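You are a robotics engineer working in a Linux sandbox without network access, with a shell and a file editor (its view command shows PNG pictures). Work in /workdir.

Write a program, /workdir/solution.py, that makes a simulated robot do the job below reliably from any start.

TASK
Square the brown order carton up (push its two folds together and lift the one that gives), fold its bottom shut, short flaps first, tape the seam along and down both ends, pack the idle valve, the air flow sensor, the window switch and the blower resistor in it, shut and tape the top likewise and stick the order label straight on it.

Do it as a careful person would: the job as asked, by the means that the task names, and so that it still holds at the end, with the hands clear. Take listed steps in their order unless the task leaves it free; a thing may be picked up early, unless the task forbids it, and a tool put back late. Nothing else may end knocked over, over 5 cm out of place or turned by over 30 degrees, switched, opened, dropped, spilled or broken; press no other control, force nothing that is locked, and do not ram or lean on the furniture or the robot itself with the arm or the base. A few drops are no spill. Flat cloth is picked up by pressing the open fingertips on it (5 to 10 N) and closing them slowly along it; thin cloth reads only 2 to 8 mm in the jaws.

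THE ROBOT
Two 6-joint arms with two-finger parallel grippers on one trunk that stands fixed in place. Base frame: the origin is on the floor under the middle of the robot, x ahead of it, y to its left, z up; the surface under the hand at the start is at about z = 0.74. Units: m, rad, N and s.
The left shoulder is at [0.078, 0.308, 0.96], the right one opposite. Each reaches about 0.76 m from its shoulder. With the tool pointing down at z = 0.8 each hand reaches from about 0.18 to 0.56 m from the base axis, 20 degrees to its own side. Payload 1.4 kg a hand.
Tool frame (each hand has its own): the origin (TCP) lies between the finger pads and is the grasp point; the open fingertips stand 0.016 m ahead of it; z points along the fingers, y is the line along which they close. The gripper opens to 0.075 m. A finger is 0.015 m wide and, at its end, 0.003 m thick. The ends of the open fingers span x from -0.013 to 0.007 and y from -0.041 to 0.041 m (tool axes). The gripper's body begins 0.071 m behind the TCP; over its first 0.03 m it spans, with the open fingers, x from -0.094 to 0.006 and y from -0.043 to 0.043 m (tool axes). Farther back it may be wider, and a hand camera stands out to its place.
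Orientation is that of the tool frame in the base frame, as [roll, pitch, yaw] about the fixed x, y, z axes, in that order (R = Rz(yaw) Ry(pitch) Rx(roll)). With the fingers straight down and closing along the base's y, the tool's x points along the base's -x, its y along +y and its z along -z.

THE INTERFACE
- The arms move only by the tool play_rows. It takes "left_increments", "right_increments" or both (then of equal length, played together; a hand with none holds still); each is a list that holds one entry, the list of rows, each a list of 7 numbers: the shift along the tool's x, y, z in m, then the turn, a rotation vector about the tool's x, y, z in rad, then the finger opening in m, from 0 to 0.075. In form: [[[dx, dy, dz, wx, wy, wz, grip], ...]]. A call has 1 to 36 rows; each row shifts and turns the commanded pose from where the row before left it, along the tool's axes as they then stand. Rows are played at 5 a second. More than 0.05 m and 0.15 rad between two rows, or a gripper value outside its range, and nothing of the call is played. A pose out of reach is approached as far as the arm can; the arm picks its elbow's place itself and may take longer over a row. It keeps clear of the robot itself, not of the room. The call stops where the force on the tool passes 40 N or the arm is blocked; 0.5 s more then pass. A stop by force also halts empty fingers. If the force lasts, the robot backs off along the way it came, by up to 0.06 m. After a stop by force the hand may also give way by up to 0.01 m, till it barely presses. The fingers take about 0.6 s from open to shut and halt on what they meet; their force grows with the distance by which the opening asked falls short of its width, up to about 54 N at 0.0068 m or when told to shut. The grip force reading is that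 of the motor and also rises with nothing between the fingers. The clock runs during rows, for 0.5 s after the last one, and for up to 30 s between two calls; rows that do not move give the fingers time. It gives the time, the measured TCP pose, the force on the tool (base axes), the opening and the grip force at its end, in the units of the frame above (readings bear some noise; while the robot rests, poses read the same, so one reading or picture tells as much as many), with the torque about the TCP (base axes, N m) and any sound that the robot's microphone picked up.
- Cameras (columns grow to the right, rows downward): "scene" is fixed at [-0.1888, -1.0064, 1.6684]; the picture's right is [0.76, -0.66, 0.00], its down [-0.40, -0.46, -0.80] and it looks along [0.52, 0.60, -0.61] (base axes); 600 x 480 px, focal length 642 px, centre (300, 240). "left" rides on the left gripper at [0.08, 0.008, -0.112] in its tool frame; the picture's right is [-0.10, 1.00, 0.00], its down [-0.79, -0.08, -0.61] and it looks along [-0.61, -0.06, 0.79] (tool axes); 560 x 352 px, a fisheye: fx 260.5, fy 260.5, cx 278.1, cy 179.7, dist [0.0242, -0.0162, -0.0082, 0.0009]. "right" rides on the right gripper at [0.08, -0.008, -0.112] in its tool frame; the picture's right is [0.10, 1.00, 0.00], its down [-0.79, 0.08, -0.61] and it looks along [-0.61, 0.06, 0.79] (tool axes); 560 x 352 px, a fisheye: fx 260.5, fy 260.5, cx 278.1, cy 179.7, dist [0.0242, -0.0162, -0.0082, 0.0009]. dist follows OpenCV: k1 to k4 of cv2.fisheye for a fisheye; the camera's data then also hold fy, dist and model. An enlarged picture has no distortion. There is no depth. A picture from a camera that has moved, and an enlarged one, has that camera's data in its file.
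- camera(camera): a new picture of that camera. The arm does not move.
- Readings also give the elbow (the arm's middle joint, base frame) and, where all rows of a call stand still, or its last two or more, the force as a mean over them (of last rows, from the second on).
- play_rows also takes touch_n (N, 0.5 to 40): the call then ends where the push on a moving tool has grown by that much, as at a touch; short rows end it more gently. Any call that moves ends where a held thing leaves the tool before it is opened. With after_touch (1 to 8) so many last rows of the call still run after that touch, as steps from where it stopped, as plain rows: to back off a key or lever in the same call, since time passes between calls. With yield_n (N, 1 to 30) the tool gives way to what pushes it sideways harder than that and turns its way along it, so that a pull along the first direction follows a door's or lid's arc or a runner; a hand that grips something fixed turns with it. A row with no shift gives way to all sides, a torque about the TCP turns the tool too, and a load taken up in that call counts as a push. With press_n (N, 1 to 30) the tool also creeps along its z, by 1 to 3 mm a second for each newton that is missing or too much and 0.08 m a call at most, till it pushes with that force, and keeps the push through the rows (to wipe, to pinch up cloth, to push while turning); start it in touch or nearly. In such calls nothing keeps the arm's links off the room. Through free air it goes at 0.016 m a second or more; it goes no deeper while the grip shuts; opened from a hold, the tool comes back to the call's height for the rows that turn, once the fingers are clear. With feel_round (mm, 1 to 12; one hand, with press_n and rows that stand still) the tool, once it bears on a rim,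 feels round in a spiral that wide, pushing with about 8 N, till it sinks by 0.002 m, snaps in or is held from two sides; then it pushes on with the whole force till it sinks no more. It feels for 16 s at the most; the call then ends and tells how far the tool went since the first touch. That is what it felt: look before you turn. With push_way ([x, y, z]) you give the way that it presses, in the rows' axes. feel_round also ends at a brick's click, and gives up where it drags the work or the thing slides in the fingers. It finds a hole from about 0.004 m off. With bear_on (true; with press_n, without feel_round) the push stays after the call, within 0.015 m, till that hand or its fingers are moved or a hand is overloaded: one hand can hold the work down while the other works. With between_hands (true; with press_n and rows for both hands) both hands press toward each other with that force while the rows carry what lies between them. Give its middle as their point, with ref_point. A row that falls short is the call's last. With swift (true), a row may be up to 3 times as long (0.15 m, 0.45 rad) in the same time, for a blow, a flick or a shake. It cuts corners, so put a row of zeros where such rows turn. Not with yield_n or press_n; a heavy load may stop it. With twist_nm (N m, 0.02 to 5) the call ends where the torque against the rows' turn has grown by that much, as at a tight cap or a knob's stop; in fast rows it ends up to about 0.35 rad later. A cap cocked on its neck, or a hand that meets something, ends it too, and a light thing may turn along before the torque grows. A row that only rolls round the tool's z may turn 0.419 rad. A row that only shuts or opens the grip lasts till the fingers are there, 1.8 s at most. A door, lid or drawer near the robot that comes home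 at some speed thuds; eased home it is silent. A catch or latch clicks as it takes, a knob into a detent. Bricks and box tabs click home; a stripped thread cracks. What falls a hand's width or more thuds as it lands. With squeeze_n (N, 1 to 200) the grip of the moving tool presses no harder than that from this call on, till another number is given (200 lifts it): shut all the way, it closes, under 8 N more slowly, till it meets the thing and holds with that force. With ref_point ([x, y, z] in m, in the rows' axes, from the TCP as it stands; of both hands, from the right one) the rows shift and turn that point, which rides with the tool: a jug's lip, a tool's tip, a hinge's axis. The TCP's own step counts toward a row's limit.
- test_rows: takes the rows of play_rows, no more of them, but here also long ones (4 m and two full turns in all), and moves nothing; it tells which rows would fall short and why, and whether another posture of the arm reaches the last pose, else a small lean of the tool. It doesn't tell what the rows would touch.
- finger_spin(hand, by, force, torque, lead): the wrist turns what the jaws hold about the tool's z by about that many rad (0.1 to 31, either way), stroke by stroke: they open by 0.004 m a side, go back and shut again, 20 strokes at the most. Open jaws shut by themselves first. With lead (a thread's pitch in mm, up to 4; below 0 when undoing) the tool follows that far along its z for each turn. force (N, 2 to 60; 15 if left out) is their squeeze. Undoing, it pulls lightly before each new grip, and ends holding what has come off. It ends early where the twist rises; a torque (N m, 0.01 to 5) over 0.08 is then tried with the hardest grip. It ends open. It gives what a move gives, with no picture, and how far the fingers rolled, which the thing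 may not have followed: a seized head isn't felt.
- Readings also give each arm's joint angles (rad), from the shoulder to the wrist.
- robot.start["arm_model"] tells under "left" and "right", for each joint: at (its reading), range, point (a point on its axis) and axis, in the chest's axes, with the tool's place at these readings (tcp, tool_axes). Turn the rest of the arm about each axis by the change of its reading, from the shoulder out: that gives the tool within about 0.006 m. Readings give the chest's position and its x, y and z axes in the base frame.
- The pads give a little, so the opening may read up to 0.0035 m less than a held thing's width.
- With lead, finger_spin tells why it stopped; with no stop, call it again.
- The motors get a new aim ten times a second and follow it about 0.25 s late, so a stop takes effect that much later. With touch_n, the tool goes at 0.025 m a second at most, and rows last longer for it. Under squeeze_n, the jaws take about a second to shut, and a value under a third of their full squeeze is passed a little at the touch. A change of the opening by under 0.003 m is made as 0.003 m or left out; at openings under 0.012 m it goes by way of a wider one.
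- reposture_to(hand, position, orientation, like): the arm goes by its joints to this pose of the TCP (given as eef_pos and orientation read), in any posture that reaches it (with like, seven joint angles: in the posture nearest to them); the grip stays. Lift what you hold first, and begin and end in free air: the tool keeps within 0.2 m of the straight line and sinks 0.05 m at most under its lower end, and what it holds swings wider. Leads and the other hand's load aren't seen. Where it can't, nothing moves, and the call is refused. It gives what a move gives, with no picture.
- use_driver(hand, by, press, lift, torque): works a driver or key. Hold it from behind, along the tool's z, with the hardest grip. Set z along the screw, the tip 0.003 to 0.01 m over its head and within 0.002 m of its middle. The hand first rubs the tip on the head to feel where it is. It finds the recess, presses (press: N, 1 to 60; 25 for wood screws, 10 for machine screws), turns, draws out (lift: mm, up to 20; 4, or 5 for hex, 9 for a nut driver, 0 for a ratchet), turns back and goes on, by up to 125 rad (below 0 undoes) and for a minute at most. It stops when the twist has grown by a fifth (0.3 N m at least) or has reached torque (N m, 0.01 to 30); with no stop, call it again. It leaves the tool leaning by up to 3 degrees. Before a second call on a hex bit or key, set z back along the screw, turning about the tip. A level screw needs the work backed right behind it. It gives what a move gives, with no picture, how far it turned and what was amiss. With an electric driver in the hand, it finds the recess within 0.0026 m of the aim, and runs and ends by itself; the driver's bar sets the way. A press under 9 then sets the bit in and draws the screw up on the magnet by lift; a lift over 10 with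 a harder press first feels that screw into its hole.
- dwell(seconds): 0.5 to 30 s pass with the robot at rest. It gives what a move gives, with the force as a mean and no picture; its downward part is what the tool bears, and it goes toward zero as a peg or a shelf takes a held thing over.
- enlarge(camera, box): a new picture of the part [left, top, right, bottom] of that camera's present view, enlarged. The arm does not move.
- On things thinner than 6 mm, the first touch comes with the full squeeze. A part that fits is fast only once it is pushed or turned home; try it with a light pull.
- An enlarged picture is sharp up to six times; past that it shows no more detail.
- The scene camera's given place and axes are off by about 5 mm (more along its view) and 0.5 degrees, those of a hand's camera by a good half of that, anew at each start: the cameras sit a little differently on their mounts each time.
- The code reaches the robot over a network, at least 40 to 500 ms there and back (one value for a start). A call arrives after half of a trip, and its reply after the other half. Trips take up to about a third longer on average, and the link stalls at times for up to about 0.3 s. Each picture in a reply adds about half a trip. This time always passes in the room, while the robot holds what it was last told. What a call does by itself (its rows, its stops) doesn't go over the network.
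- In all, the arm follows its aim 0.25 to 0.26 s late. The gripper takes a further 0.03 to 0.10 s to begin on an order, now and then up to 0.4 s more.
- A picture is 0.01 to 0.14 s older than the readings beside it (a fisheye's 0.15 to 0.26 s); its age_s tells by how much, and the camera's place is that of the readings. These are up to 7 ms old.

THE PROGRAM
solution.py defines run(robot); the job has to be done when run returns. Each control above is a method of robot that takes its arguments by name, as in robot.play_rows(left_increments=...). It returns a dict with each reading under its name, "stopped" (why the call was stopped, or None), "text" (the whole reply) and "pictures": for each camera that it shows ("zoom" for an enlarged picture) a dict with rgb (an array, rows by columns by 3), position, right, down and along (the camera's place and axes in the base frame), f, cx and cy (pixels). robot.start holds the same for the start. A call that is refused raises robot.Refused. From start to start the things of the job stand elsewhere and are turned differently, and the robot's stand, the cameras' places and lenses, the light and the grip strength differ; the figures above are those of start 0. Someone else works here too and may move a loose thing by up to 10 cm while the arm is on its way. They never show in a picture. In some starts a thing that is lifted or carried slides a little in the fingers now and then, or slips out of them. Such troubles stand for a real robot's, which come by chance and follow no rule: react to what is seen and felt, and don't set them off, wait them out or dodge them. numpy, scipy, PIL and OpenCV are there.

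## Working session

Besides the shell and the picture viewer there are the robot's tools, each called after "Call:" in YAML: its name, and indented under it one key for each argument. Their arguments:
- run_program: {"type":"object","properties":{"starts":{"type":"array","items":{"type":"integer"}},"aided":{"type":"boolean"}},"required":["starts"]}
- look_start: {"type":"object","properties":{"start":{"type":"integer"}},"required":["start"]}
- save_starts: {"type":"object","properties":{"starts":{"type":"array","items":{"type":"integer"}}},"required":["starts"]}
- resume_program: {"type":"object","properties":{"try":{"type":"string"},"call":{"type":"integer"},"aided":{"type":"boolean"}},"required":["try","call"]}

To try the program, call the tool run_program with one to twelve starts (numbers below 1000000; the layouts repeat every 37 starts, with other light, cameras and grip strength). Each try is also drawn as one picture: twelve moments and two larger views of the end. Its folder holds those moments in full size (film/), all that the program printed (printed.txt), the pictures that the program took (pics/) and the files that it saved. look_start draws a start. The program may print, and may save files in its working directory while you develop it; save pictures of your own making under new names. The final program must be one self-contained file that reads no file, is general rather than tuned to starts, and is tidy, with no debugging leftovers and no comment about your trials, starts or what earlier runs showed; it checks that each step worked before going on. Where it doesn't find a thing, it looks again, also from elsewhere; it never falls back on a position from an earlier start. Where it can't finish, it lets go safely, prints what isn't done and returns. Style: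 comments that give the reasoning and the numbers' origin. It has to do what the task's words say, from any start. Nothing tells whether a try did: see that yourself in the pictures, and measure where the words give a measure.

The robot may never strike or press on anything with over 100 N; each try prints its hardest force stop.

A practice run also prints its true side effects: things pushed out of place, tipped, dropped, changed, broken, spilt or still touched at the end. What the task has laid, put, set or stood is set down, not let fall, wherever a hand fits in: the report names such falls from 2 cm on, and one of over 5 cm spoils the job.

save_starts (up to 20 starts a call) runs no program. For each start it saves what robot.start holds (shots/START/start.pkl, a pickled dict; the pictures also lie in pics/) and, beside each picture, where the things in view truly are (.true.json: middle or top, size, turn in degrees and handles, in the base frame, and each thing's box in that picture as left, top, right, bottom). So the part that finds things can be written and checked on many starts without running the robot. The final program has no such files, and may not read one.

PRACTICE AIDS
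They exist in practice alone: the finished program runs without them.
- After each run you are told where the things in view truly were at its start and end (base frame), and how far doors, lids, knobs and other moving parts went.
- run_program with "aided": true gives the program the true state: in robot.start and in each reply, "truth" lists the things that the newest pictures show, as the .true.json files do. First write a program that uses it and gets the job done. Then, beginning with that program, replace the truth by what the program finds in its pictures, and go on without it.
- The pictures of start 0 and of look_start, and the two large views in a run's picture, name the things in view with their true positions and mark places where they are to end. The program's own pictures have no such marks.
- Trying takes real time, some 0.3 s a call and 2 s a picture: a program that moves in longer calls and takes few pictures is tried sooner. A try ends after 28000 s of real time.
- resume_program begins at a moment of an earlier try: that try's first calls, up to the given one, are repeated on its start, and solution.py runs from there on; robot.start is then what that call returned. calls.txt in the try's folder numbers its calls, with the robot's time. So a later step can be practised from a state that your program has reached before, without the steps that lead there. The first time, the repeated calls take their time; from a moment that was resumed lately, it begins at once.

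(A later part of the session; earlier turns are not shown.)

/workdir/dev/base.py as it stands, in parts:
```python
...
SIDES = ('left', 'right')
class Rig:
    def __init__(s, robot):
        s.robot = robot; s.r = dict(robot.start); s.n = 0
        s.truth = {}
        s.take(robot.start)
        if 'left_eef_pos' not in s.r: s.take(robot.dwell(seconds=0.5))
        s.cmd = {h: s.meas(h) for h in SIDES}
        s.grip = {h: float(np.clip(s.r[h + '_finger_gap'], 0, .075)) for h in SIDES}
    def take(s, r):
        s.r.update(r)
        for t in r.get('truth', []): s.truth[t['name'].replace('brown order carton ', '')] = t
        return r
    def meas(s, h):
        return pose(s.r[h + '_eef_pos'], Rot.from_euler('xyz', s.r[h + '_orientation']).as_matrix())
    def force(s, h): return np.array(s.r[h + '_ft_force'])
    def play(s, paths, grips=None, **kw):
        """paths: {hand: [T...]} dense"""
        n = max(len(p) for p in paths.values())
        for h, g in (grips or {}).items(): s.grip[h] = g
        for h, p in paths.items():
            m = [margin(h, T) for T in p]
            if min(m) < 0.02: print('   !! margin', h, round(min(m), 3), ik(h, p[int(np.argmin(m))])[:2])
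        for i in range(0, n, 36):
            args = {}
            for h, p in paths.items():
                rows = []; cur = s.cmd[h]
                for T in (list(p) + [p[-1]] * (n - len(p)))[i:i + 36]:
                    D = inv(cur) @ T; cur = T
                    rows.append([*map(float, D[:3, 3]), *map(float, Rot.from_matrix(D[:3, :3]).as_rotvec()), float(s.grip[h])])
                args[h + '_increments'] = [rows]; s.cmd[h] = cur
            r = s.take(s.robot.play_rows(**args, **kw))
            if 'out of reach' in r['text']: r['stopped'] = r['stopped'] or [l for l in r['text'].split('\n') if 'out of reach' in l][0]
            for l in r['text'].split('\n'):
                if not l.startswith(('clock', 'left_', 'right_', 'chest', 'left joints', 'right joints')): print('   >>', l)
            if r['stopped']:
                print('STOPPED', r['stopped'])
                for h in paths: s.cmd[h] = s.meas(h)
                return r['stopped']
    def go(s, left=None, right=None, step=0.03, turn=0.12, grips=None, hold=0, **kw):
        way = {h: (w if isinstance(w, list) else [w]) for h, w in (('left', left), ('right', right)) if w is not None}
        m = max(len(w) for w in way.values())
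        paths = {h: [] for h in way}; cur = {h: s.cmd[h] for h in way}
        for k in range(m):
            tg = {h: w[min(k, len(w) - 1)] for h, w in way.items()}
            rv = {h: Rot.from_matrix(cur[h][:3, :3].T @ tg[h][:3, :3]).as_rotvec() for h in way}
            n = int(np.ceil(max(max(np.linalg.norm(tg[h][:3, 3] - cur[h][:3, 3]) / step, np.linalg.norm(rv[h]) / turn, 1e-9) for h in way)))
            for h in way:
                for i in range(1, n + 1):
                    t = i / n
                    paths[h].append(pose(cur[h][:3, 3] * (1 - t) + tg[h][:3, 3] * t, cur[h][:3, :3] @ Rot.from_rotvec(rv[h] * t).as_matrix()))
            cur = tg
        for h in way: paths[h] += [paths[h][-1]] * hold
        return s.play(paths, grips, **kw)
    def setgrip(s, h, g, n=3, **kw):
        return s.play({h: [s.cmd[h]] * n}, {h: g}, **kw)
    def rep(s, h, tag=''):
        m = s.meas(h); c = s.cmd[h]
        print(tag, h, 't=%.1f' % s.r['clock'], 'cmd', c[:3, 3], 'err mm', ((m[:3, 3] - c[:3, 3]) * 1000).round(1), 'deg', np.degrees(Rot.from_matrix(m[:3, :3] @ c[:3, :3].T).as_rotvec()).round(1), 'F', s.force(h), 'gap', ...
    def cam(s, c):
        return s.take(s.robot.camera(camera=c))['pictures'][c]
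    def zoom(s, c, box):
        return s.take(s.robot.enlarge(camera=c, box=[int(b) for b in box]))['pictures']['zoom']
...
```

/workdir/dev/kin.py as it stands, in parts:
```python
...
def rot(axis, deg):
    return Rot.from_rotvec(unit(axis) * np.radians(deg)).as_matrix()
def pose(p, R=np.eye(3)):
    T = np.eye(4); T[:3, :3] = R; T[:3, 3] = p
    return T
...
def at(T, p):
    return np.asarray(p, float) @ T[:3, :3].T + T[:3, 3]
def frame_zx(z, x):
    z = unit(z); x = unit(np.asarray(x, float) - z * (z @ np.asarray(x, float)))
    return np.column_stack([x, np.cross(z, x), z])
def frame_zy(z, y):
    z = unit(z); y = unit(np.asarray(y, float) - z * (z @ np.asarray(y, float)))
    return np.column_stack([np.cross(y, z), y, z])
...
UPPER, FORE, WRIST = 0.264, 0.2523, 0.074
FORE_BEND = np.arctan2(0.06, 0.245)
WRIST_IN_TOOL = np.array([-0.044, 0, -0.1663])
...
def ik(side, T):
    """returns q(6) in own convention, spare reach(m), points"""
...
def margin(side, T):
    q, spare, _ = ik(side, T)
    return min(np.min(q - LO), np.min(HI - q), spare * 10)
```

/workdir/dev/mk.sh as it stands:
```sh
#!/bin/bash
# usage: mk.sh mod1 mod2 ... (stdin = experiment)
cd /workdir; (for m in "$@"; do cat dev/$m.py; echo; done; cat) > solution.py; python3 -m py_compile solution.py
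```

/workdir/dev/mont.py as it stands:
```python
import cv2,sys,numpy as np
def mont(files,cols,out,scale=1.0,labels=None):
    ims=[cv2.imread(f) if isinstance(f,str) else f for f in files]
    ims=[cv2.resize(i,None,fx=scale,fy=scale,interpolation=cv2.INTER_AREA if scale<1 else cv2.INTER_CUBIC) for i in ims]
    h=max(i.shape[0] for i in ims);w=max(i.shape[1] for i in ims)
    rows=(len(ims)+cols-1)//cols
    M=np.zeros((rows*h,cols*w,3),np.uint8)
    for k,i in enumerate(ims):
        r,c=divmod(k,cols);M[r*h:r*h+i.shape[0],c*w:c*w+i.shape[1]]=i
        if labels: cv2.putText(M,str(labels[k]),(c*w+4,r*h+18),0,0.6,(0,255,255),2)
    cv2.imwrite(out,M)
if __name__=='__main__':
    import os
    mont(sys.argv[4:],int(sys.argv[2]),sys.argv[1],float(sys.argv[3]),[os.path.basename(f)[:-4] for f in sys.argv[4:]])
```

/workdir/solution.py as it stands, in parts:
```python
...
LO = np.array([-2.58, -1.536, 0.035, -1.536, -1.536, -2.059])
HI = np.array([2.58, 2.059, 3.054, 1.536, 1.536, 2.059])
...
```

View /workdir/tmp/a.png

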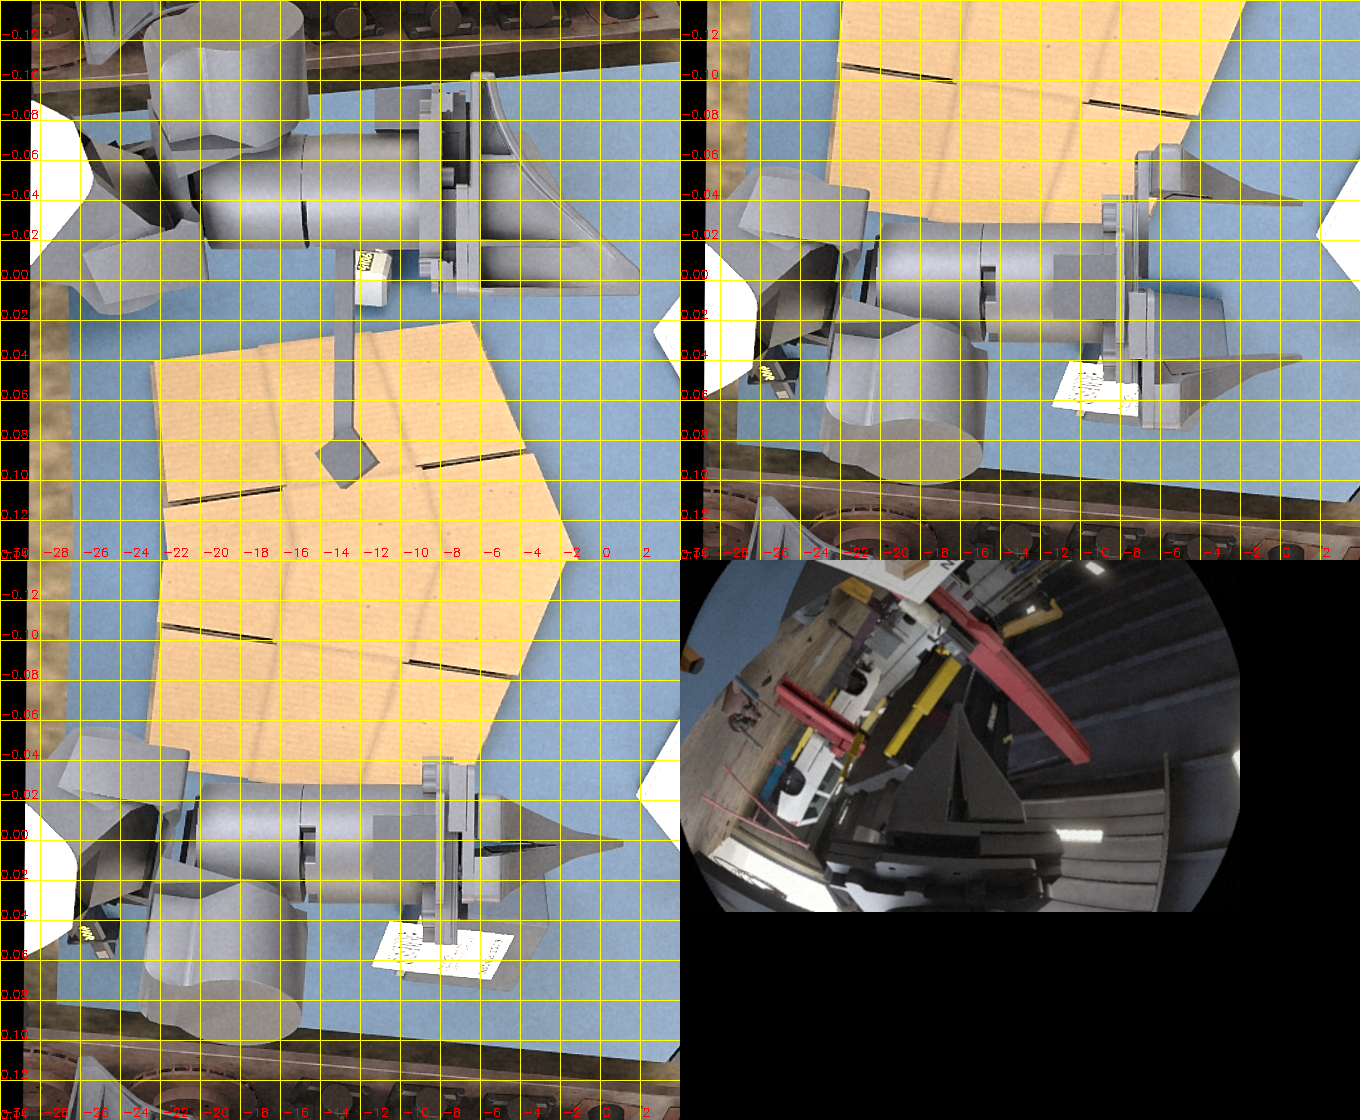

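```bash
cd /workdir && cat >> dev/base.py <<'E'
def angles(g, cam='scene'):
    g.truth = {}
    g.cam(cam)
    short = lambda k: ''.join(w[0] for w in k.split())
    c = g.truth.get('brown order carton', {})
    print('   t=%.1f' % g.r['clock'], ' '.join('%s=%.0f' % (short(k), t['now']) for k, t in sorted(g.truth.items(), key=lambda x: x[0].split()[::-1]) if 'now' in t), c.get('centre'), c.get('yaw'), c.get('tilt'), g.truth.get('inside'))
def proj(p, P):
    d = np.asarray(P) - p['position']; z = d @ p['along']
    return np.array([d @ p['right'] / z * p['f'] + p['cx'], d @ p['down'] / z * p['f'] + p['cy']])
def zoomat(g, P, w=150):
    if not hasattr(g, 'sc'): g.sc = g.cam('scene')
    c = proj(g.sc, P); c = np.clip(c, [w / 2, w * .4], [600 - w / 2, 480 - w * .4])
    return g.zoom('scene', [c[0] - w / 2, c[1] - w * .4, c[0] + w / 2, c[1] + w * .4])
def tip(p, R):
    return pose(np.asarray(p, float) - 0.016 * R[:, 2], R)
E
dev/mk.sh kin base <<'E'
def run(robot):
    g=Rig(robot)
    t=g.truth['inside']; Rc=rot(Z,t['yaw']); u,v=Rc[:,0],Rc[:,1]
    zt=t['top'][2]-.089
    C=pose(np.array([*t['top'][:2],zt])+.0445*v,Rc)
    RL=frame_zy(u-Z*.9,-Z); RR=frame_zy(-u-Z*1.2,Z)
    print(ik('left',tip(at(C,[-.135,0,0]),RL)),ik('right',tip(at(C,[.31,0,0]),RR)))
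    g.go(left=tip(at(C,[-.135,0,.12]),RL),right=tip(at(C,[.31,0,.12]),RR),grips={'left':0,'right':0})
    g.go(left=tip(at(C,[-.135,0,-.005]),RL),right=tip(at(C,[.31,0,-.005]),RR),step=.015)
    g.rep('left');g.rep('right');angles(g)
    g.go(left=tip(at(C,[-.115,0,-.005]),RL),right=tip(at(C,[.275,0,-.002]),RR),step=.005)
    g.rep('left');g.rep('right');angles(g)
    for a in (10,20,35,50,70,90):
        r=.15
        g.go(right=tip(at(C,[.12+r*np.cos(np.radians(a)),0,r*np.sin(np.radians(a))]),frame_zy(-u-Z*1.2*(1-a/130),Z)),step=.01)
        g.rep('left');g.rep('right');angles(g)
E
```

```text
(no output)
```

Call:
run_program:
  starts: [12]
  aided: true

```text
start 12: the program ran to its end; ended at 18 s after 17 calls; force stops 0; side effects: wj label is still touched; picture: runs/006_start12/film.png
truly, at the start (base frame, m): idle valve middle [0.483, 0.214, 0.759], turned 80.0 degrees; brown order carton inside top [0.418, 0.004, 0.829], turned -80.0 degrees; air flow sensor middle [0.234, 0.353, 0.754], turned 81.0 degrees; window switch middle [0.346, 0.389, 0.756], turned 45.0 degrees; blower resistor middle [0.275, 0.27, 0.756], turned 174.0 degrees; order label middle [0.566, 0.279, 0.816], turned -80.0 degrees; brown order carton front bottom flap middle [0.37, -0.005, 0.743], turned to 0.0 degrees (shut 90.0, open 0.0); brown order carton left bottom flap middle [0.367, 0.03, 0.749], turned to 0.0 degrees (shut 90.0, open 0.0); brown order carton back bottom flap middle [0.4, -0.172, 0.752], turned to 0.0 degrees (shut 90.0, open 0.0); brown order carton left wall middle [0.456, 0.046, 0.749], turned to 2.0 degrees (shut 90.0, open 0.0); brown order carton right bottom flap middle [0.41, -0.206, 0.746], turned to -0.0 degrees (shut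 90.0, open 0.0); brown order carton back wall middle [0.492, -0.155, 0.752], turned to 178.0 degrees (shut 90.0, open 0.0); brown order carton right wall middle [0.498, -0.19, 0.746], turned to 2.0 degrees (shut 90.0, open 0.0); brown order carton left top flap middle [0.544, 0.062, 0.749], turned to 0.0 degrees (shut 90.0, open 0.0); brown order carton front top flap middle [0.554, 0.028, 0.743], turned to 0.0 degrees (shut 90.0, open 0.0); label feeder middle [0.592, 0.284, 0.778], turned -80.0 degrees
truly, at the end (base frame, m): idle valve middle [0.483, 0.214, 0.759], turned 80.0 degrees; brown order carton inside top [0.417, 0.015, 0.829], turned -80.0 degrees; air flow sensor middle [0.234, 0.353, 0.754], turned 81.0 degrees; window switch middle [0.346, 0.389, 0.756], turned 45.0 degrees; blower resistor middle [0.275, 0.27, 0.756], turned 174.0 degrees; order label middle [0.567, 0.279, 0.816], turned -79.0 degrees; brown order carton left wall middle [0.455, 0.058, 0.749], turned to 2.0 degrees (shut 90.0, open 0.0); brown order carton left top flap middle [0.543, 0.074, 0.749], turned to 0.0 degrees (shut 90.0, open 0.0); brown order carton back wall middle [0.491, -0.144, 0.752], turned to 178.0 degrees (shut 90.0, open 0.0); brown order carton left bottom flap middle [0.366, 0.042, 0.749], turned to 0.0 degrees (shut 90.0, open 0.0); brown order carton front top flap middle [0.553, 0.04, 0.743], turned to 0.0 degrees (shut 90.0, open 0.0); brown order carton right wall middle [0.497, -0.179, 0.746], turned to 2.0 degrees (shut 90.0, open 0.0); brown order carton back bottom flap middle [0.399, -0.161, 0.752], turned to 0.0 degrees (shut 90.0, open 0.0); brown order carton back top flap middle [0.583, -0.128, 0.752], turned to 0.0 degrees (shut 90.0, open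 0.0); brown order carton front bottom flap middle [0.368, 0.006, 0.743], turned to 0.0 degrees (shut 90.0, open 0.0); brown order carton right bottom flap middle [0.409, -0.195, 0.746], turned to 0.0 degrees (shut 90.0, open 0.0)
truly, parts that move: brown order carton front bottom flap turns from 90 (shut) to 0 (open) degrees: 0 at the start, 0 to 0 on the way, 0 at the end; brown order carton left bottom flap turns from 90 (shut) to 0 (open) degrees: 0 at the start, 0 to 0 on the way, 0 at the end; brown order carton back bottom flap turns from 90 (shut) to 0 (open) degrees: 0 at the start, 0 to 0 on the way, 0 at the end; brown order carton left wall turns from 90 (shut) to 0 (open) degrees: 2 at the start, 2 to 2 on the way, 2 at the end; brown order carton right bottom flap turns from 90 (shut) to 0 (open) degrees: -0 at the start, -0 to -0 on the way, 0 at the end; brown order carton back wall turns from 90 (shut) to 0 (open) degrees: 178 at the start, 178 to 178 on the way, 178 at the end; brown order carton right wall turns from 90 (shut) to 0 (open) degrees: 2 at the start, 2 to 2 on the way, 2 at the end; brown order carton left top flap turns from 90 (shut) to 0 (open) degrees: 0 at the start, 0 to 0 on the way, 0 at the end
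r mm [0. 0. 0.] deg [0. 0. 0.] F [ 8.7 -2.  -2.1] gap 0.0 42.4
   t=12.0 bbf=0 fbf=0 lbf=0 btf=0 ftf=0 ltf=0 bw=178 lw=2 None None None {'name': 'brown order carton inside', 'top': [0.417, 0.015, 0.829], 'size': [0.228, 0.158], 'yaw': -80.0}
   !! margin right -0.259 (array([-0.075 ,  1.4287,  0.2402,  1.7954,  0.8939, -0.4052]), np.float64(-0.002022734580525154))
   >> right hand out of reach, approached as far as the arm can: row 3 (row 3: joint 4 at its end (1 is at the shoulder); short by 0.01 m and 0.017 rad)
STOPPED right hand out of reach, approached as far as the arm can: row 3 (row 3: joint 4 at its end (1 is at the shoulder); short by 0.01 m and 0.017 rad)
 left t=13.3 cmd [0.4398 0.1367 0.7457] err mm [17.4  7.1 51.3] deg [-4.3 -3.1  1.1] F [-18.1  11.5  31.2] gap 0.0 42.4
 right t=13.3 cmd [ 0.5021 -0.243   0.8118] err mm [0. 0. 0.] deg [0. 0. 0.] F [ 6.6 -1.5 -2.3] gap 0.0 42.4
   t=13.3 bbf=0 fbf=0 lbf=0 rbf=0 btf=0 ftf=0 ltf=0 bw=178 lw=2 rw=2 None None None {'name': 'brown order carton inside', 'top': [0.417, 0.015, 0.829], 'size': [0.228, 0.158], 'yaw': -80.0}
   !! margin right -0.149 (array([-0.0127,  1.295 ,  0.4861,  1.6847,  1.0343, -0.3728]), np.float64(0.003897474837472825))
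   >> right hand out of reach, approached as far as the arm can: row 4 (row 4: joint 4 at its end (1 is at the shoulder); short by 0.01 m and 0.035 rad)
STOPPED right hand out of reach, approached as far as the arm can: row 4 (row 4: joint 4 at its end (1 is at the shoulder); short by 0.01 m and 0.035 rad)
 left t=14.8 cmd [0.4398 0.1367 0.7457] err mm [17.5  6.9 51.4] deg [-4.3 -3.1  1.1] F [-18.5  12.   31.9] gap 0.0 42.6
 right t=14.8 cmd [ 0.4975 -0.2232  0.8362] err mm [0. 0. 0.] deg [0. 0. 0.] F [ 3.9 -0.9 -1.7] gap 0.0 42.8
   t=14.8 bbf=0 fbf=0 lbf=0 rbf=0 btf=0 ftf=0 ltf=0 bw=178 lw=2 rw=2 None None None {'name': 'brown order carton inside', 'top': [0.417, 0.015, 0.829], 'size': [0.228, 0.158], 'yaw': -80.0}
   !! margin right -0.001 (array([-0.0271,  1.2508,  0.6594,  1.5374,  0.9963, -0.3705]), np.float64(0.011293753758038427))
 left t=18.2 cmd [0.4398 0.1367 0.7457] err mm [17.8  6.6 51.6] deg [-4.5 -3.2  1.1] F [-19.6  11.5  31.2] gap 0.0 42.3
 right t=18.2 cmd [ 0.4853 -0.1212  0.8955] err mm [ 0.2 -0.6  1. ] deg [-0.2 -0.  -0.1] F [ 6.6 -1.6 -1.5] gap 0.0 43.1
   t=18.2 bbf=0 fbf=0 lbf=0 rbf=0 btf=0 ftf=0 ltf=0 bw=178 lw=2 rw=2 None None None {'name': 'brown order carton inside', 'top': [0.417, 0.015, 0.829], 'size': [0.228, 0.158], 'yaw': -80.0}
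```

```bash
cd /workdir && dev/mk.sh kin base <<'E'
def run(robot):
    g=Rig(robot)
    t=g.truth['inside']; Rc=rot(Z,t['yaw']); u,v=Rc[:,0],Rc[:,1]
    zt=t['top'][2]-.089
    C=pose(np.array([*t['top'][:2],zt])+.0445*v,Rc)
    RL=frame_zy(u-Z*2+.7*v,-u); RR=frame_zy(-u-Z*1.5+v*.6,-u)
    g.go(left=tip(at(C,[-.135,0,.12]),RL),right=tip(at(C,[.31,0,.12]),RR),grips={'left':0,'right':0})
    g.go(left=tip(at(C,[-.135,0,-.008]),RL),right=tip(at(C,[.31,0,-.008]),RR),step=.015)
    g.rep('left');g.rep('right');angles(g)
    g.go(left=tip(at(C,[-.11,0,-.008]),RL),right=tip(at(C,[.27,0,-.005]),RR),step=.005)
    g.rep('left');g.rep('right');angles(g)
    zoomat(g,at(C,[.28,0,0]))
    for a in (10,20,35,50,70,90):
        r=.14
        g.go(right=tip(at(C,[.12+r*np.cos(np.radians(a)),0,r*np.sin(np.radians(a))]),frame_zy(-u-Z*1.5*(1-a/200)+v*.6,-u)),step=.01)
        g.rep('left');g.rep('right');angles(g)
E
sed -i "s/, g.truth.get('inside'))/)/" dev/base.py solution.py
```

```text
(no output)
```

Call:
run_program:
  starts: [12]
  aided: true

```text
start 12: the program ran to its end; ended at 17 s after 19 calls; force stops 0; side effects: wj carton is still touched; picture: runs/007_start12/film.png
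truly, at the start (base frame, m): idle valve middle [0.483, 0.214, 0.759], turned 80.0 degrees; brown order carton inside top [0.418, 0.004, 0.829], turned -80.0 degrees; air flow sensor middle [0.234, 0.353, 0.754], turned 81.0 degrees; window switch middle [0.346, 0.389, 0.756], turned 45.0 degrees; blower resistor middle [0.275, 0.27, 0.756], turned 174.0 degrees; order label middle [0.566, 0.279, 0.816], turned -80.0 degrees; brown order carton front bottom flap middle [0.37, -0.005, 0.743], turned to 0.0 degrees (shut 90.0, open 0.0); brown order carton left bottom flap middle [0.367, 0.03, 0.749], turned to 0.0 degrees (shut 90.0, open 0.0); brown order carton back bottom flap middle [0.4, -0.172, 0.752], turned to 0.0 degrees (shut 90.0, open 0.0); brown order carton left wall middle [0.456, 0.046, 0.749], turned to 2.0 degrees (shut 90.0, open 0.0); brown order carton right bottom flap middle [0.41, -0.206, 0.746], turned to -0.0 degrees (shut 90.0, open 0.0); brown order carton back wall middle [0.492, -0.155, 0.752], turned to 178.0 degrees (shut 90.0, open 0.0); brown order carton right wall middle [0.498, -0.19, 0.746], turned to 2.0 degrees (shut 90.0, open 0.0); brown order carton left top flap middle [0.544, 0.062, 0.749], turned to 0.0 degrees (shut 90.0, open 0.0); brown order carton front top flap middle [0.554, 0.028, 0.743], turned to 0.0 degrees (shut 90.0, open 0.0); label feeder middle [0.592, 0.284, 0.778], turned -80.0 degrees
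truly, at the end (base frame, m): idle valve middle [0.483, 0.214, 0.759], turned 80.0 degrees; brown order carton inside top [0.414, 0.026, 0.829], turned -81.0 degrees; air flow sensor middle [0.234, 0.353, 0.754], turned 81.0 degrees; window switch middle [0.346, 0.389, 0.756], turned 45.0 degrees; blower resistor middle [0.275, 0.27, 0.756], turned 174.0 degrees; order label middle [0.566, 0.279, 0.816], turned -80.0 degrees; brown order carton left wall middle [0.453, 0.068, 0.749], turned to 2.0 degrees (shut 90.0, open 0.0); brown order carton back wall middle [0.486, -0.134, 0.752], turned to 178.0 degrees (shut 90.0, open 0.0); brown order carton left bottom flap middle [0.364, 0.054, 0.749], turned to 0.0 degrees (shut 90.0, open 0.0); brown order carton left top flap middle [0.541, 0.083, 0.749], turned to 0.0 degrees (shut 90.0, open 0.0); brown order carton right wall middle [0.491, -0.169, 0.746], turned to 2.0 degrees (shut 90.0, open 0.0); brown order carton back bottom flap middle [0.393, -0.149, 0.752], turned to 0.0 degrees (shut 90.0, open 0.0); brown order carton back top flap middle [0.578, -0.119, 0.752], turned to 0.0 degrees (shut 90.0, open 0.0); brown order carton front bottom flap middle [0.366, 0.019, 0.743], turned to 0.0 degrees (shut 90.0, open 0.0); brown order carton right bottom flap middle [0.403, -0.183, 0.746], turned to -0.0 degrees (shut 90.0, open 0.0); brown order carton right top flap middle [0.58, -0.154, 0.746], turned to -0.0 degrees (shut 90.0, open 0.0)
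truly, parts that move: brown order carton front bottom flap turns from 90 (shut) to 0 (open) degrees: 0 at the start, 0 to 0 on the way, 0 at the end; brown order carton left bottom flap turns from 90 (shut) to 0 (open) degrees: 0 at the start, 0 to 0 on the way, 0 at the end; brown order carton back bottom flap turns from 90 (shut) to 0 (open) degrees: 0 at the start, 0 to 0 on the way, 0 at the end; brown order carton left wall turns from 90 (shut) to 0 (open) degrees: 2 at the start, 2 to 2 on the way, 2 at the end; brown order carton right bottom flap turns from 90 (shut) to 0 (open) degrees: -0 at the start, -0 to -0 on the way, -0 at the end; brown order carton back wall turns from 90 (shut) to 0 (open) degrees: 178 at the start, 178 to 178 on the way, 178 at the end; brown order carton right wall turns from 90 (shut) to 0 (open) degrees: 2 at the start, 2 to 2 on the way, 2 at the end; brown order carton left top flap turns from 90 (shut) to 0 (open) degrees: 0 at the start, 0 to 0 on the way, 0 at the end
9 -0.3  0.2] F [-2.2  2.9 11.4] gap 0.0 42.3
 right t=5.5 cmd [ 0.5121 -0.3027  0.7446] err mm [ 4.3 -3.3 12.9] deg [-1.1 -0.2 -0.8] F [-0.3 -0.6  4.3] gap 0.0 43.1
   t=5.5 bbf=0 fbf=0 lbf=0 rbf=-0 btf=0 ftf=0 ltf=0 bw=178 lw=2 None None None
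 left t=8.1 cmd [0.4368 0.126  0.7457] err mm [-1.2 25.2 15.4] deg [2.8 0.4 1.4] F [-8.7 11.8 16.8] gap 0.0 42.7
 right t=8.1 cmd [ 0.5052 -0.2633  0.7476] err mm [ 10.4 -37.4  10. ] deg [-2.7 -1.9 -2.4] F [  1.9 -11.1   7.1] gap 0.0 42.5
   t=8.1 bbf=0 fbf=0 lbf=0 rbf=-0 btf=0 ftf=0 ltf=0 bw=178 lw=2 None None None
 left t=9.7 cmd [0.4368 0.126  0.7457] err mm [-1.2 25.2 15.4] deg [2.8 0.6 1.5] F [-8.6 12.4 17.8] gap 0.0 42.4
 right t=9.7 cmd [ 0.503  -0.2517  0.7767] err mm [  2.3 -10.8 -17.1] deg [-1.7  0.2 -0.2] F [ 6.5 -2.1 -3. ] gap 0.0 42.8
   t=9.7 bbf=0 fbf=0 lbf=0 rbf=-0 btf=0 ftf=0 ltf=0 bw=178 lw=2 rw=2 None None None
 left t=11.0 cmd [0.4368 0.126  0.7457] err mm [-1.2 25.2 15.4] deg [2.8 0.6 1.6] F [-8.3 13.2 17.6] gap 0.0 43.1
 right t=11.0 cmd [ 0.5018 -0.2458  0.8   ] err mm [  4.9  -6.1 -13.9] deg [-1.6 -0.5 -0.1] F [ 7.9 -1.3 -1.5] gap 0.0 42.6
   t=11.0 bbf=0 fbf=0 lbf=0 rbf=-0 btf=0 ftf=0 ltf=0 bw=178 lw=2 rw=2 None None None
 left t=12.5 cmd [0.4368 0.126  0.7457] err mm [-1.2 25.2 15.4] deg [2.8 0.6 1.6] F [-9.1 11.6 17.9] gap 0.0 42.8
 right t=12.5 cmd [ 0.4986 -0.2296  0.8319] err mm [  4.9  -8.  -13.3] deg [-1.6 -0.2 -0.1] F [ 5.2 -2.2 -1.2] gap 0.0 42.6
   t=12.5 bbf=0 fbf=0 lbf=0 rbf=-0 btf=0 ltf=0 rtf=-0 bw=178 lw=2 rw=2 None None None
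 left t=13.9 cmd [0.4368 0.126  0.7457] err mm [-1.2 25.2 15.4] deg [2.8 0.6 1.6] F [-9.5 11.6 17.7] gap 0.0 42.5
 right t=13.9 cmd [ 0.4942 -0.2058  0.8584] err mm [  1.4  -6.9 -13.2] deg [-1.5  0.9 -0.1] F [ 6.3 -0.7 -0.5] gap 0.0 42.2
   t=13.9 bbf=0 fbf=0 lbf=0 rbf=-0 btf=0 ltf=0 rtf=-0 bw=178 lw=2 rw=2 None None None
 left t=15.6 cmd [0.4368 0.126  0.7457] err mm [-1.2 25.2 15.4] deg [2.8 0.6 1.6] F [-9.3 11.4 17.5] gap 0.0 43.0
 right t=15.6 cmd [ 0.4866 -0.1651  0.8818] err mm [  2.2  -7.  -12.2] deg [-1.5  1.2 -0.2] F [ 5.1 -0.7  0.2] gap 0.0 42.9
   t=15.6 bbf=0 fbf=0 lbf=0 rbf=-0 btf=0 ltf=0 rtf=-0 bw=178 lw=2 rw=2 None None None
 left t=17.3 cmd [0.4368 0.126  0.7457] err mm [-1.2 25.2 15.4] deg [2.8 0.6 1.6] F [-8.4 12.1 17.5] gap 0.0 42.9
 right t=17.3 cmd [ 0.478  -0.1186  0.8892] err mm [  2.   -7.5 -13.1] deg [-1.5  1.3 -0.2] F [ 5.6 -0.4 -2.3] gap 0.0 43.5
   t=17.3 bbf=0 fbf=0 lbf=0 rbf=-0 btf=0 ftf=0 ltf=0 bw=178 lw=2 rw=2 None None None
```

```bash
cd /workdir && cat > dev/last.sh <<'E'
#!/bin/bash
# last.sh [pattern] [cols] [scale] [tailN] : montage of the newest run's pictures
cd /workdir; d=${D:-$(ls -d runs/* | sort -V | tail -1)}; python3 dev/mont.py ${O:-tmp/a.png} ${2:-3} ${3:-1} $(ls $d/pics/*.png | sort -V | grep -v /000_ | grep -E "${1:-.}" | tail -${4:-12}); echo $d
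E
chmod +x dev/last.sh; dev/last.sh zoom 1
```

```text
runs/007_start12
```

View /workdir/tmp/a.png

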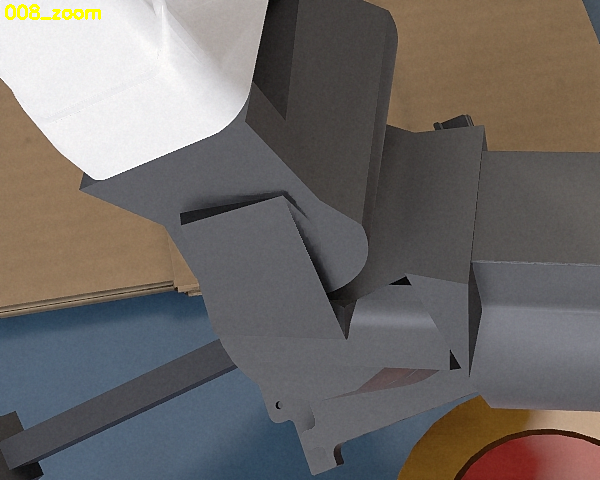

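```bash
cd /workdir && cat >> dev/kin.py <<'E'
def fk(side, q):
    base = np.array([0.06, 0.3 if side == 'left' else -0.3, 0.96])
    er = np.array([np.cos(q[0]), np.sin(q[0]), 0]); et = np.array([-er[1], er[0], 0])
    lean = lambda a: np.sin(a) * er + np.cos(a) * Z
    phi = q[1] + q[2] + q[3]
    W = base + 0.02 * er + UPPER * lean(q[1]) + FORE * lean(q[1] + q[2] - FORE_BEND) + WRIST * lean(phi)
    z = np.cos(q[4]) * lean(phi) + np.sin(q[4]) * et
    x0 = lean(phi + np.pi / 2)
    R = frame_zx(z, np.cos(q[5]) * x0 + np.sin(q[5]) * np.cross(z, x0))
    return pose(W - R @ WRIST_IN_TOOL, R)
E
dev/mk.sh kin base <<'E'
def run(robot):
    g=Rig(robot); rng=np.random.default_rng(1); log=[]
    def sample(h):
        sg=1 if h=='left' else -1
        q0=ik(h,g.cmd[h])[0]
        while True:
            q=q0+rng.uniform(.08,.4,6)*rng.choice([-1,1],6)
            P=[fk(h,q0+(q-q0)*t) for t in np.linspace(0,1,13)[1:]]
            if all(margin(h,T)>.08 and .9<T[2,3]<1.25 and .25<T[0,3]<.55 and .15<sg*T[1,3]<.7 and ik(h,T)[2][3][2]>.98 and abs(ik(h,T)[0][4])<1.1 for T in P) and max(np.linalg.norm(a[:3,3]-b[:3,3]) for a,b in zip(P,P[1:]))<.03: return P
    for k in range(50):
        q0={h:ik(h,g.meas(h))[0] for h in SIDES}
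        P={h:sample(h) for h in SIDES}
        if g.play({h:p+p[-1:]*2 for h,p in P.items()}): break
        for h in SIDES: log.append((h,q0[h],ik(h,g.cmd[h])[0],ik(h,g.meas(h))[0],g.force(h),g.r[h+'_wrist_torque'],g.r[h+'_joint angles']))
    pickle.dump(log,open('log.pkl','wb'))
E
```

```text
(no output)
```

Call:
run_program:
  starts: [12,15]

```text
start 12: the simulator could not run this start; take another

start 15: the program ran to its end; ended at 175 s after 50 calls; force stops 0; side effects: none; picture: runs/008_start15/film.png
truly, at the start (base frame, m): brown order carton middle [0.497, -0.097, 0.738], turned -64.0 degrees; idle valve middle [0.569, 0.194, 0.754], turned 118.0 degrees; brown order carton inside top [0.457, -0.117, 0.824], turned -64.0 degrees; air flow sensor middle [0.426, 0.071, 0.749], turned 23.0 degrees; window switch middle [0.494, 0.312, 0.751], turned 48.0 degrees; blower resistor middle [0.618, 0.099, 0.751], turned -144.0 degrees; order label middle [0.717, 0.214, 0.811], turned -45.0 degrees; brown order carton left bottom flap middle [0.401, -0.105, 0.745], turned to 0.0 degrees (shut 90.0, open 0.0); brown order carton front bottom flap middle [0.412, -0.138, 0.738], turned to 0.0 degrees (shut 90.0, open 0.0); brown order carton left wall middle [0.482, -0.066, 0.745], turned to 2.0 degrees (shut 90.0, open 0.0); brown order carton back bottom flap middle [0.486, -0.291, 0.747], turned to 0.0 degrees (shut 90.0, open 0.0); brown order carton right bottom flap middle [0.505, -0.321, 0.741], turned to -0.0 degrees (shut 90.0, open 0.0); brown order carton back wall middle [0.571, -0.25, 0.747], turned to 178.0 degrees (shut 90.0, open 0.0); brown order carton left top flap middle [0.563, -0.026, 0.745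], turned to 0.0 degrees (shut 90.0, open 0.0); brown order carton right wall middle [0.586, -0.282, 0.741], turned to 2.0 degrees (shut 90.0, open 0.0); brown order carton front top flap middle [0.581, -0.056, 0.738], turned to 0.0 degrees (shut 90.0, open 0.0)
truly, at the end (base frame, m): brown order carton middle [0.497, -0.097, 0.738], turned -64.0 degrees; idle valve middle [0.569, 0.194, 0.754], turned 118.0 degrees; brown order carton inside top [0.457, -0.117, 0.824], turned -64.0 degrees; air flow sensor middle [0.426, 0.071, 0.749], turned 23.0 degrees; window switch middle [0.494, 0.312, 0.751], turned 48.0 degrees; blower resistor middle [0.618, 0.099, 0.751], turned -144.0 degrees; order label middle [0.717, 0.214, 0.811], turned -45.0 degrees; brown order carton back bottom flap middle [0.486, -0.291, 0.747], turned to 0.0 degrees (shut 90.0, open 0.0); brown order carton right bottom flap middle [0.505, -0.321, 0.741], turned to -0.0 degrees (shut 90.0, open 0.0); brown order carton back wall middle [0.571, -0.25, 0.747], turned to 178.0 degrees (shut 90.0, open 0.0); brown order carton right wall middle [0.586, -0.282, 0.741], turned to 2.0 degrees (shut 90.0, open 0.0)
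truly, parts that move: brown order carton left bottom flap turns from 90 (shut) to 0 (open) degrees: 0 at the start, 0 to 0 on the way, 0 at the end; brown order carton front bottom flap turns from 90 (shut) to 0 (open) degrees: 0 at the start, 0 to 0 on the way, 0 at the end; brown order carton left wall turns from 90 (shut) to 0 (open) degrees: 2 at the start, 2 to 2 on the way, 2 at the end; brown order carton back bottom flap turns from 90 (shut) to 0 (open) degrees: 0 at the start, 0 to 0 on the way, 0 at the end; brown order carton right bottom flap turns from 90 (shut) to 0 (open) degrees: -0 at the start, -0 to -0 on the way, -0 at the end; brown order carton back wall turns from 90 (shut) to 0 (open) degrees: 178 at the start, 178 to 178 on the way, 178 at the end; brown order carton left top flap turns from 90 (shut) to 0 (open) degrees: 0 at the start, 0 to 0 on the way, 0 at the end; brown order carton right wall turns from 90 (shut) to 0 (open) degrees: 2 at the start, 2 to 2 on the way, 2 at the end
```

```bash
cd /workdir; cat runs/008_start15/printed.txt | head; python3 - <<'E'
import sys,pickle;sys.path.insert(0,'/workdir/dev')
from kin import *
np.set_printoptions(precision=2,suppress=True,linewidth=200)
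L=pickle.load(open('runs/008_start15/log.pkl','rb'))
for h in ('left','right'):
    l=[x for x in L if x[0]==h]
    q0,qc,qm=[np.array([x[i] for x in l]) for i in (1,2,3)]
    e=np.degrees(qm-qc);s=np.sign(qc-q0)
    a=np.sin(qc[:,1]);b=np.sin(qc[:,1]+qc[:,2]-FORE_BEND);c=np.sin(qc[:,1:4].sum(1))
    for j in range(6):
        A=np.c_[s[:,j],np.ones(len(s))]
        w=np.linalg.lstsq(A,e[:,j],rcond=None)[0];print(h,j,w,(e[:,j]-A@w).std().round(2),end='   ')
        G=np.c_[np.ones(len(s)),a,b,c,np.sin(qc[:,4])]
        A=np.c_[G*s[:,j:j+1],G]
        w=np.linalg.lstsq(A,e[:,j],rcond=None)[0];print(w,(e[:,j]-A@w).std().round(2))
E
```

```text
left 0 [-0.46 -0.  ] 0.09   [-0.66 -0.02  0.25 -0.02 -0.04  0.06  0.09 -0.17  0.11  0.05] 0.08
left 1 [-1.03 -0.15] 0.28   [ 0.45 -0.97 -1.39 -0.12 -0.03  0.08  0.13 -0.04 -0.04 -0.15] 0.16
left 2 [-0.99  0.21] 0.34   [-0.28 -0.   -0.68 -0.   -0.19  0.84  0.64 -0.64 -0.2   0.01] 0.29
left 3 [-0.89  0.21] 0.33   [-0.64  0.31 -0.05 -0.28 -0.17 -1.52 -0.49  1.7   0.41 -0.09] 0.28
left 4 [-0.78 -0.04] 0.2   [-1.14 -0.15  0.46  0.07 -0.14 -0.07  0.19  0.07  0.13 -0.42] 0.16
left 5 [-0.62 -0.07] 0.18   [-0.97 -0.07  0.47 -0.13 -0.01  0.65  0.06 -0.72 -0.23  0.24] 0.16
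right 0 [-0.3   0.19] 0.19   [-1.51  0.08  1.14  0.16 -0.03  0.34 -0.23 -0.21 -0.06  0.01] 0.16
right 1 [-0.7  -0.08] 0.44   [-0.37 -0.87 -0.77  0.05  0.14 -0.52  0.35  0.54  0.14 -0.21] 0.16
right 2 [-1.15  0.22] 0.24   [ 1.16  0.04 -1.67 -0.76 -0.   -1.    0.3   0.76  0.66 -0.07] 0.15
right 3 [-0.94  0.1 ] 0.3   [-0.03  0.18 -0.75 -0.15 -0.08  1.55 -0.15 -1.47 -0.07  0.38] 0.23
right 4 [-0.82 -0.19] 0.27   [-1.22  0.12  0.28  0.22  0.03 -1.54  0.25  1.51 -0.02 -0.12] 0.23
right 5 [-0.72 -0.07] 0.16   [-1.55  0.11  0.8   0.15  0.11 -0.33  0.25  0.24  0.17  0.01] 0.13
```

```bash
cd /workdir && cat > dev/guard.py <<'E'
import os as _os, sys as _sys, threading as _th
def _kill():
    print('WATCHDOG'); _sys.stdout.flush(); _os._exit(3)
_t = _th.Timer(float(globals().get('LIMIT', 900)), _kill); _t.daemon = True; _t.start()
E
cat > dev/mk.sh <<'E'
#!/bin/bash
# usage: mk.sh mod1 mod2 ... (stdin = experiment)
cd /workdir; (for m in "$@"; do cat dev/$m.py; echo; done; cat; cat dev/guard.py) > solution.py; python3 -m py_compile solution.py
E
python3 - <<'E'
s=open('/workdir/dev/base.py').read()
s=s.replace("""        s.grip = {h""","""        s.aim = dict(s.cmd); s.lead = {h: np.zeros(6) for h in SIDES}; s.bias = {h: np.zeros(6) for h in SIDES}
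        s.grip = {h""",1)
s=s.replace("""        for i in range(0, n, 36):
""","""        want = paths; paths = {}
        for h, p in want.items():
            q0 = ik(h, s.aim[h])[0]; paths[h] = []
            for T in p:
                q = ik(h, T)[0]
                s.lead[h] = np.clip(s.lead[h] + (q - q0) / np.radians(0.25), -1, 1); q0 = q
                band = np.radians([.38, max(.3, 1.0 + .9 * np.sin(q[1])), 1.05, .9, .8, .67])
                paths[h].append(fk(h, np.clip(q + band * s.lead[h] + s.bias[h], LO + [0, 0, .3, .005, .005, .005], HI - .005)))
            s.aim[h] = p[-1]
        for i in range(0, n, 36):
""")
s=s.replace("for h in paths: s.cmd[h] = s.meas(h)","for h in paths: s.aim[h] = s.cmd[h] = s.meas(h); s.lead[h] *= 0")
s=s.replace("cur = {h: s.cmd[h] for h in way}","cur = {h: s.aim[h] for h in way}").replace("[s.cmd[h]] * n","[s.aim[h]] * n").replace("c = s.cmd[h]","c = s.aim[h]").replace("step=0.03, turn=0.12","step=0.025, turn=0.09")
s=s.replace("""    def take(s, r):""","""    def save(s, name='state.pkl', **extra):
        pickle.dump((s.cmd, s.aim, s.lead, s.bias, s.grip, extra), open(name, 'wb')); print('SAVED', name, 'call', s.robot._n)
    def load(s, name):
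        s.cmd, s.aim, s.lead, s.bias, s.grip, extra = pickle.load(open(name, 'rb')); return extra
    def take(s, r):""")
s=s.replace("print('SAVED', name, 'call', s.robot._n)","print('SAVED', name, 'after call', s.n - 1)").replace("        s.r.update(r)\n","        s.r.update(r); s.n += 1\n")
open('/workdir/dev/base.py','w').write(s)
E
dev/mk.sh kin base <<'E'
def run(robot):
    g=Rig(robot)
    t=g.truth['inside']; Rc=rot(Z,t['yaw']); u,v=Rc[:,0],Rc[:,1]
    zt=t['top'][2]-.089
    C=pose(np.array([*t['top'][:2],zt])+.0445*v,Rc)
    RL=frame_zy(u-Z*2+.7*v,-u); RR=frame_zy(-u-Z*1.5+v*.6,-u)
    g.go(left=tip(at(C,[-.135,0,.12]),RL),right=tip(at(C,[.31,0,.12]),RR),grips={'left':0,'right':0})
    g.go(left=tip(at(C,[-.135,0,.003]),RL),right=tip(at(C,[.31,0,.007]),RR),step=.015)
    g.rep('left');g.rep('right');angles(g,'right')
    g.go(right=tip(at(C,[.26,0,.007]),RR),step=.005)
    g.rep('left');g.rep('right');angles(g,'right')
    for a in (10,20,35,50,70):
        r=.135
        g.go(right=tip(at(C,[.11+r*np.cos(np.radians(a)),0,r*np.sin(np.radians(a))]),frame_zy(-u-Z*1.5*(1-a/200)+v*.6,-u)),step=.01)
        g.rep('left');g.rep('right');angles(g)
    g.save(C=C)
E
```

```text
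(no output)
```

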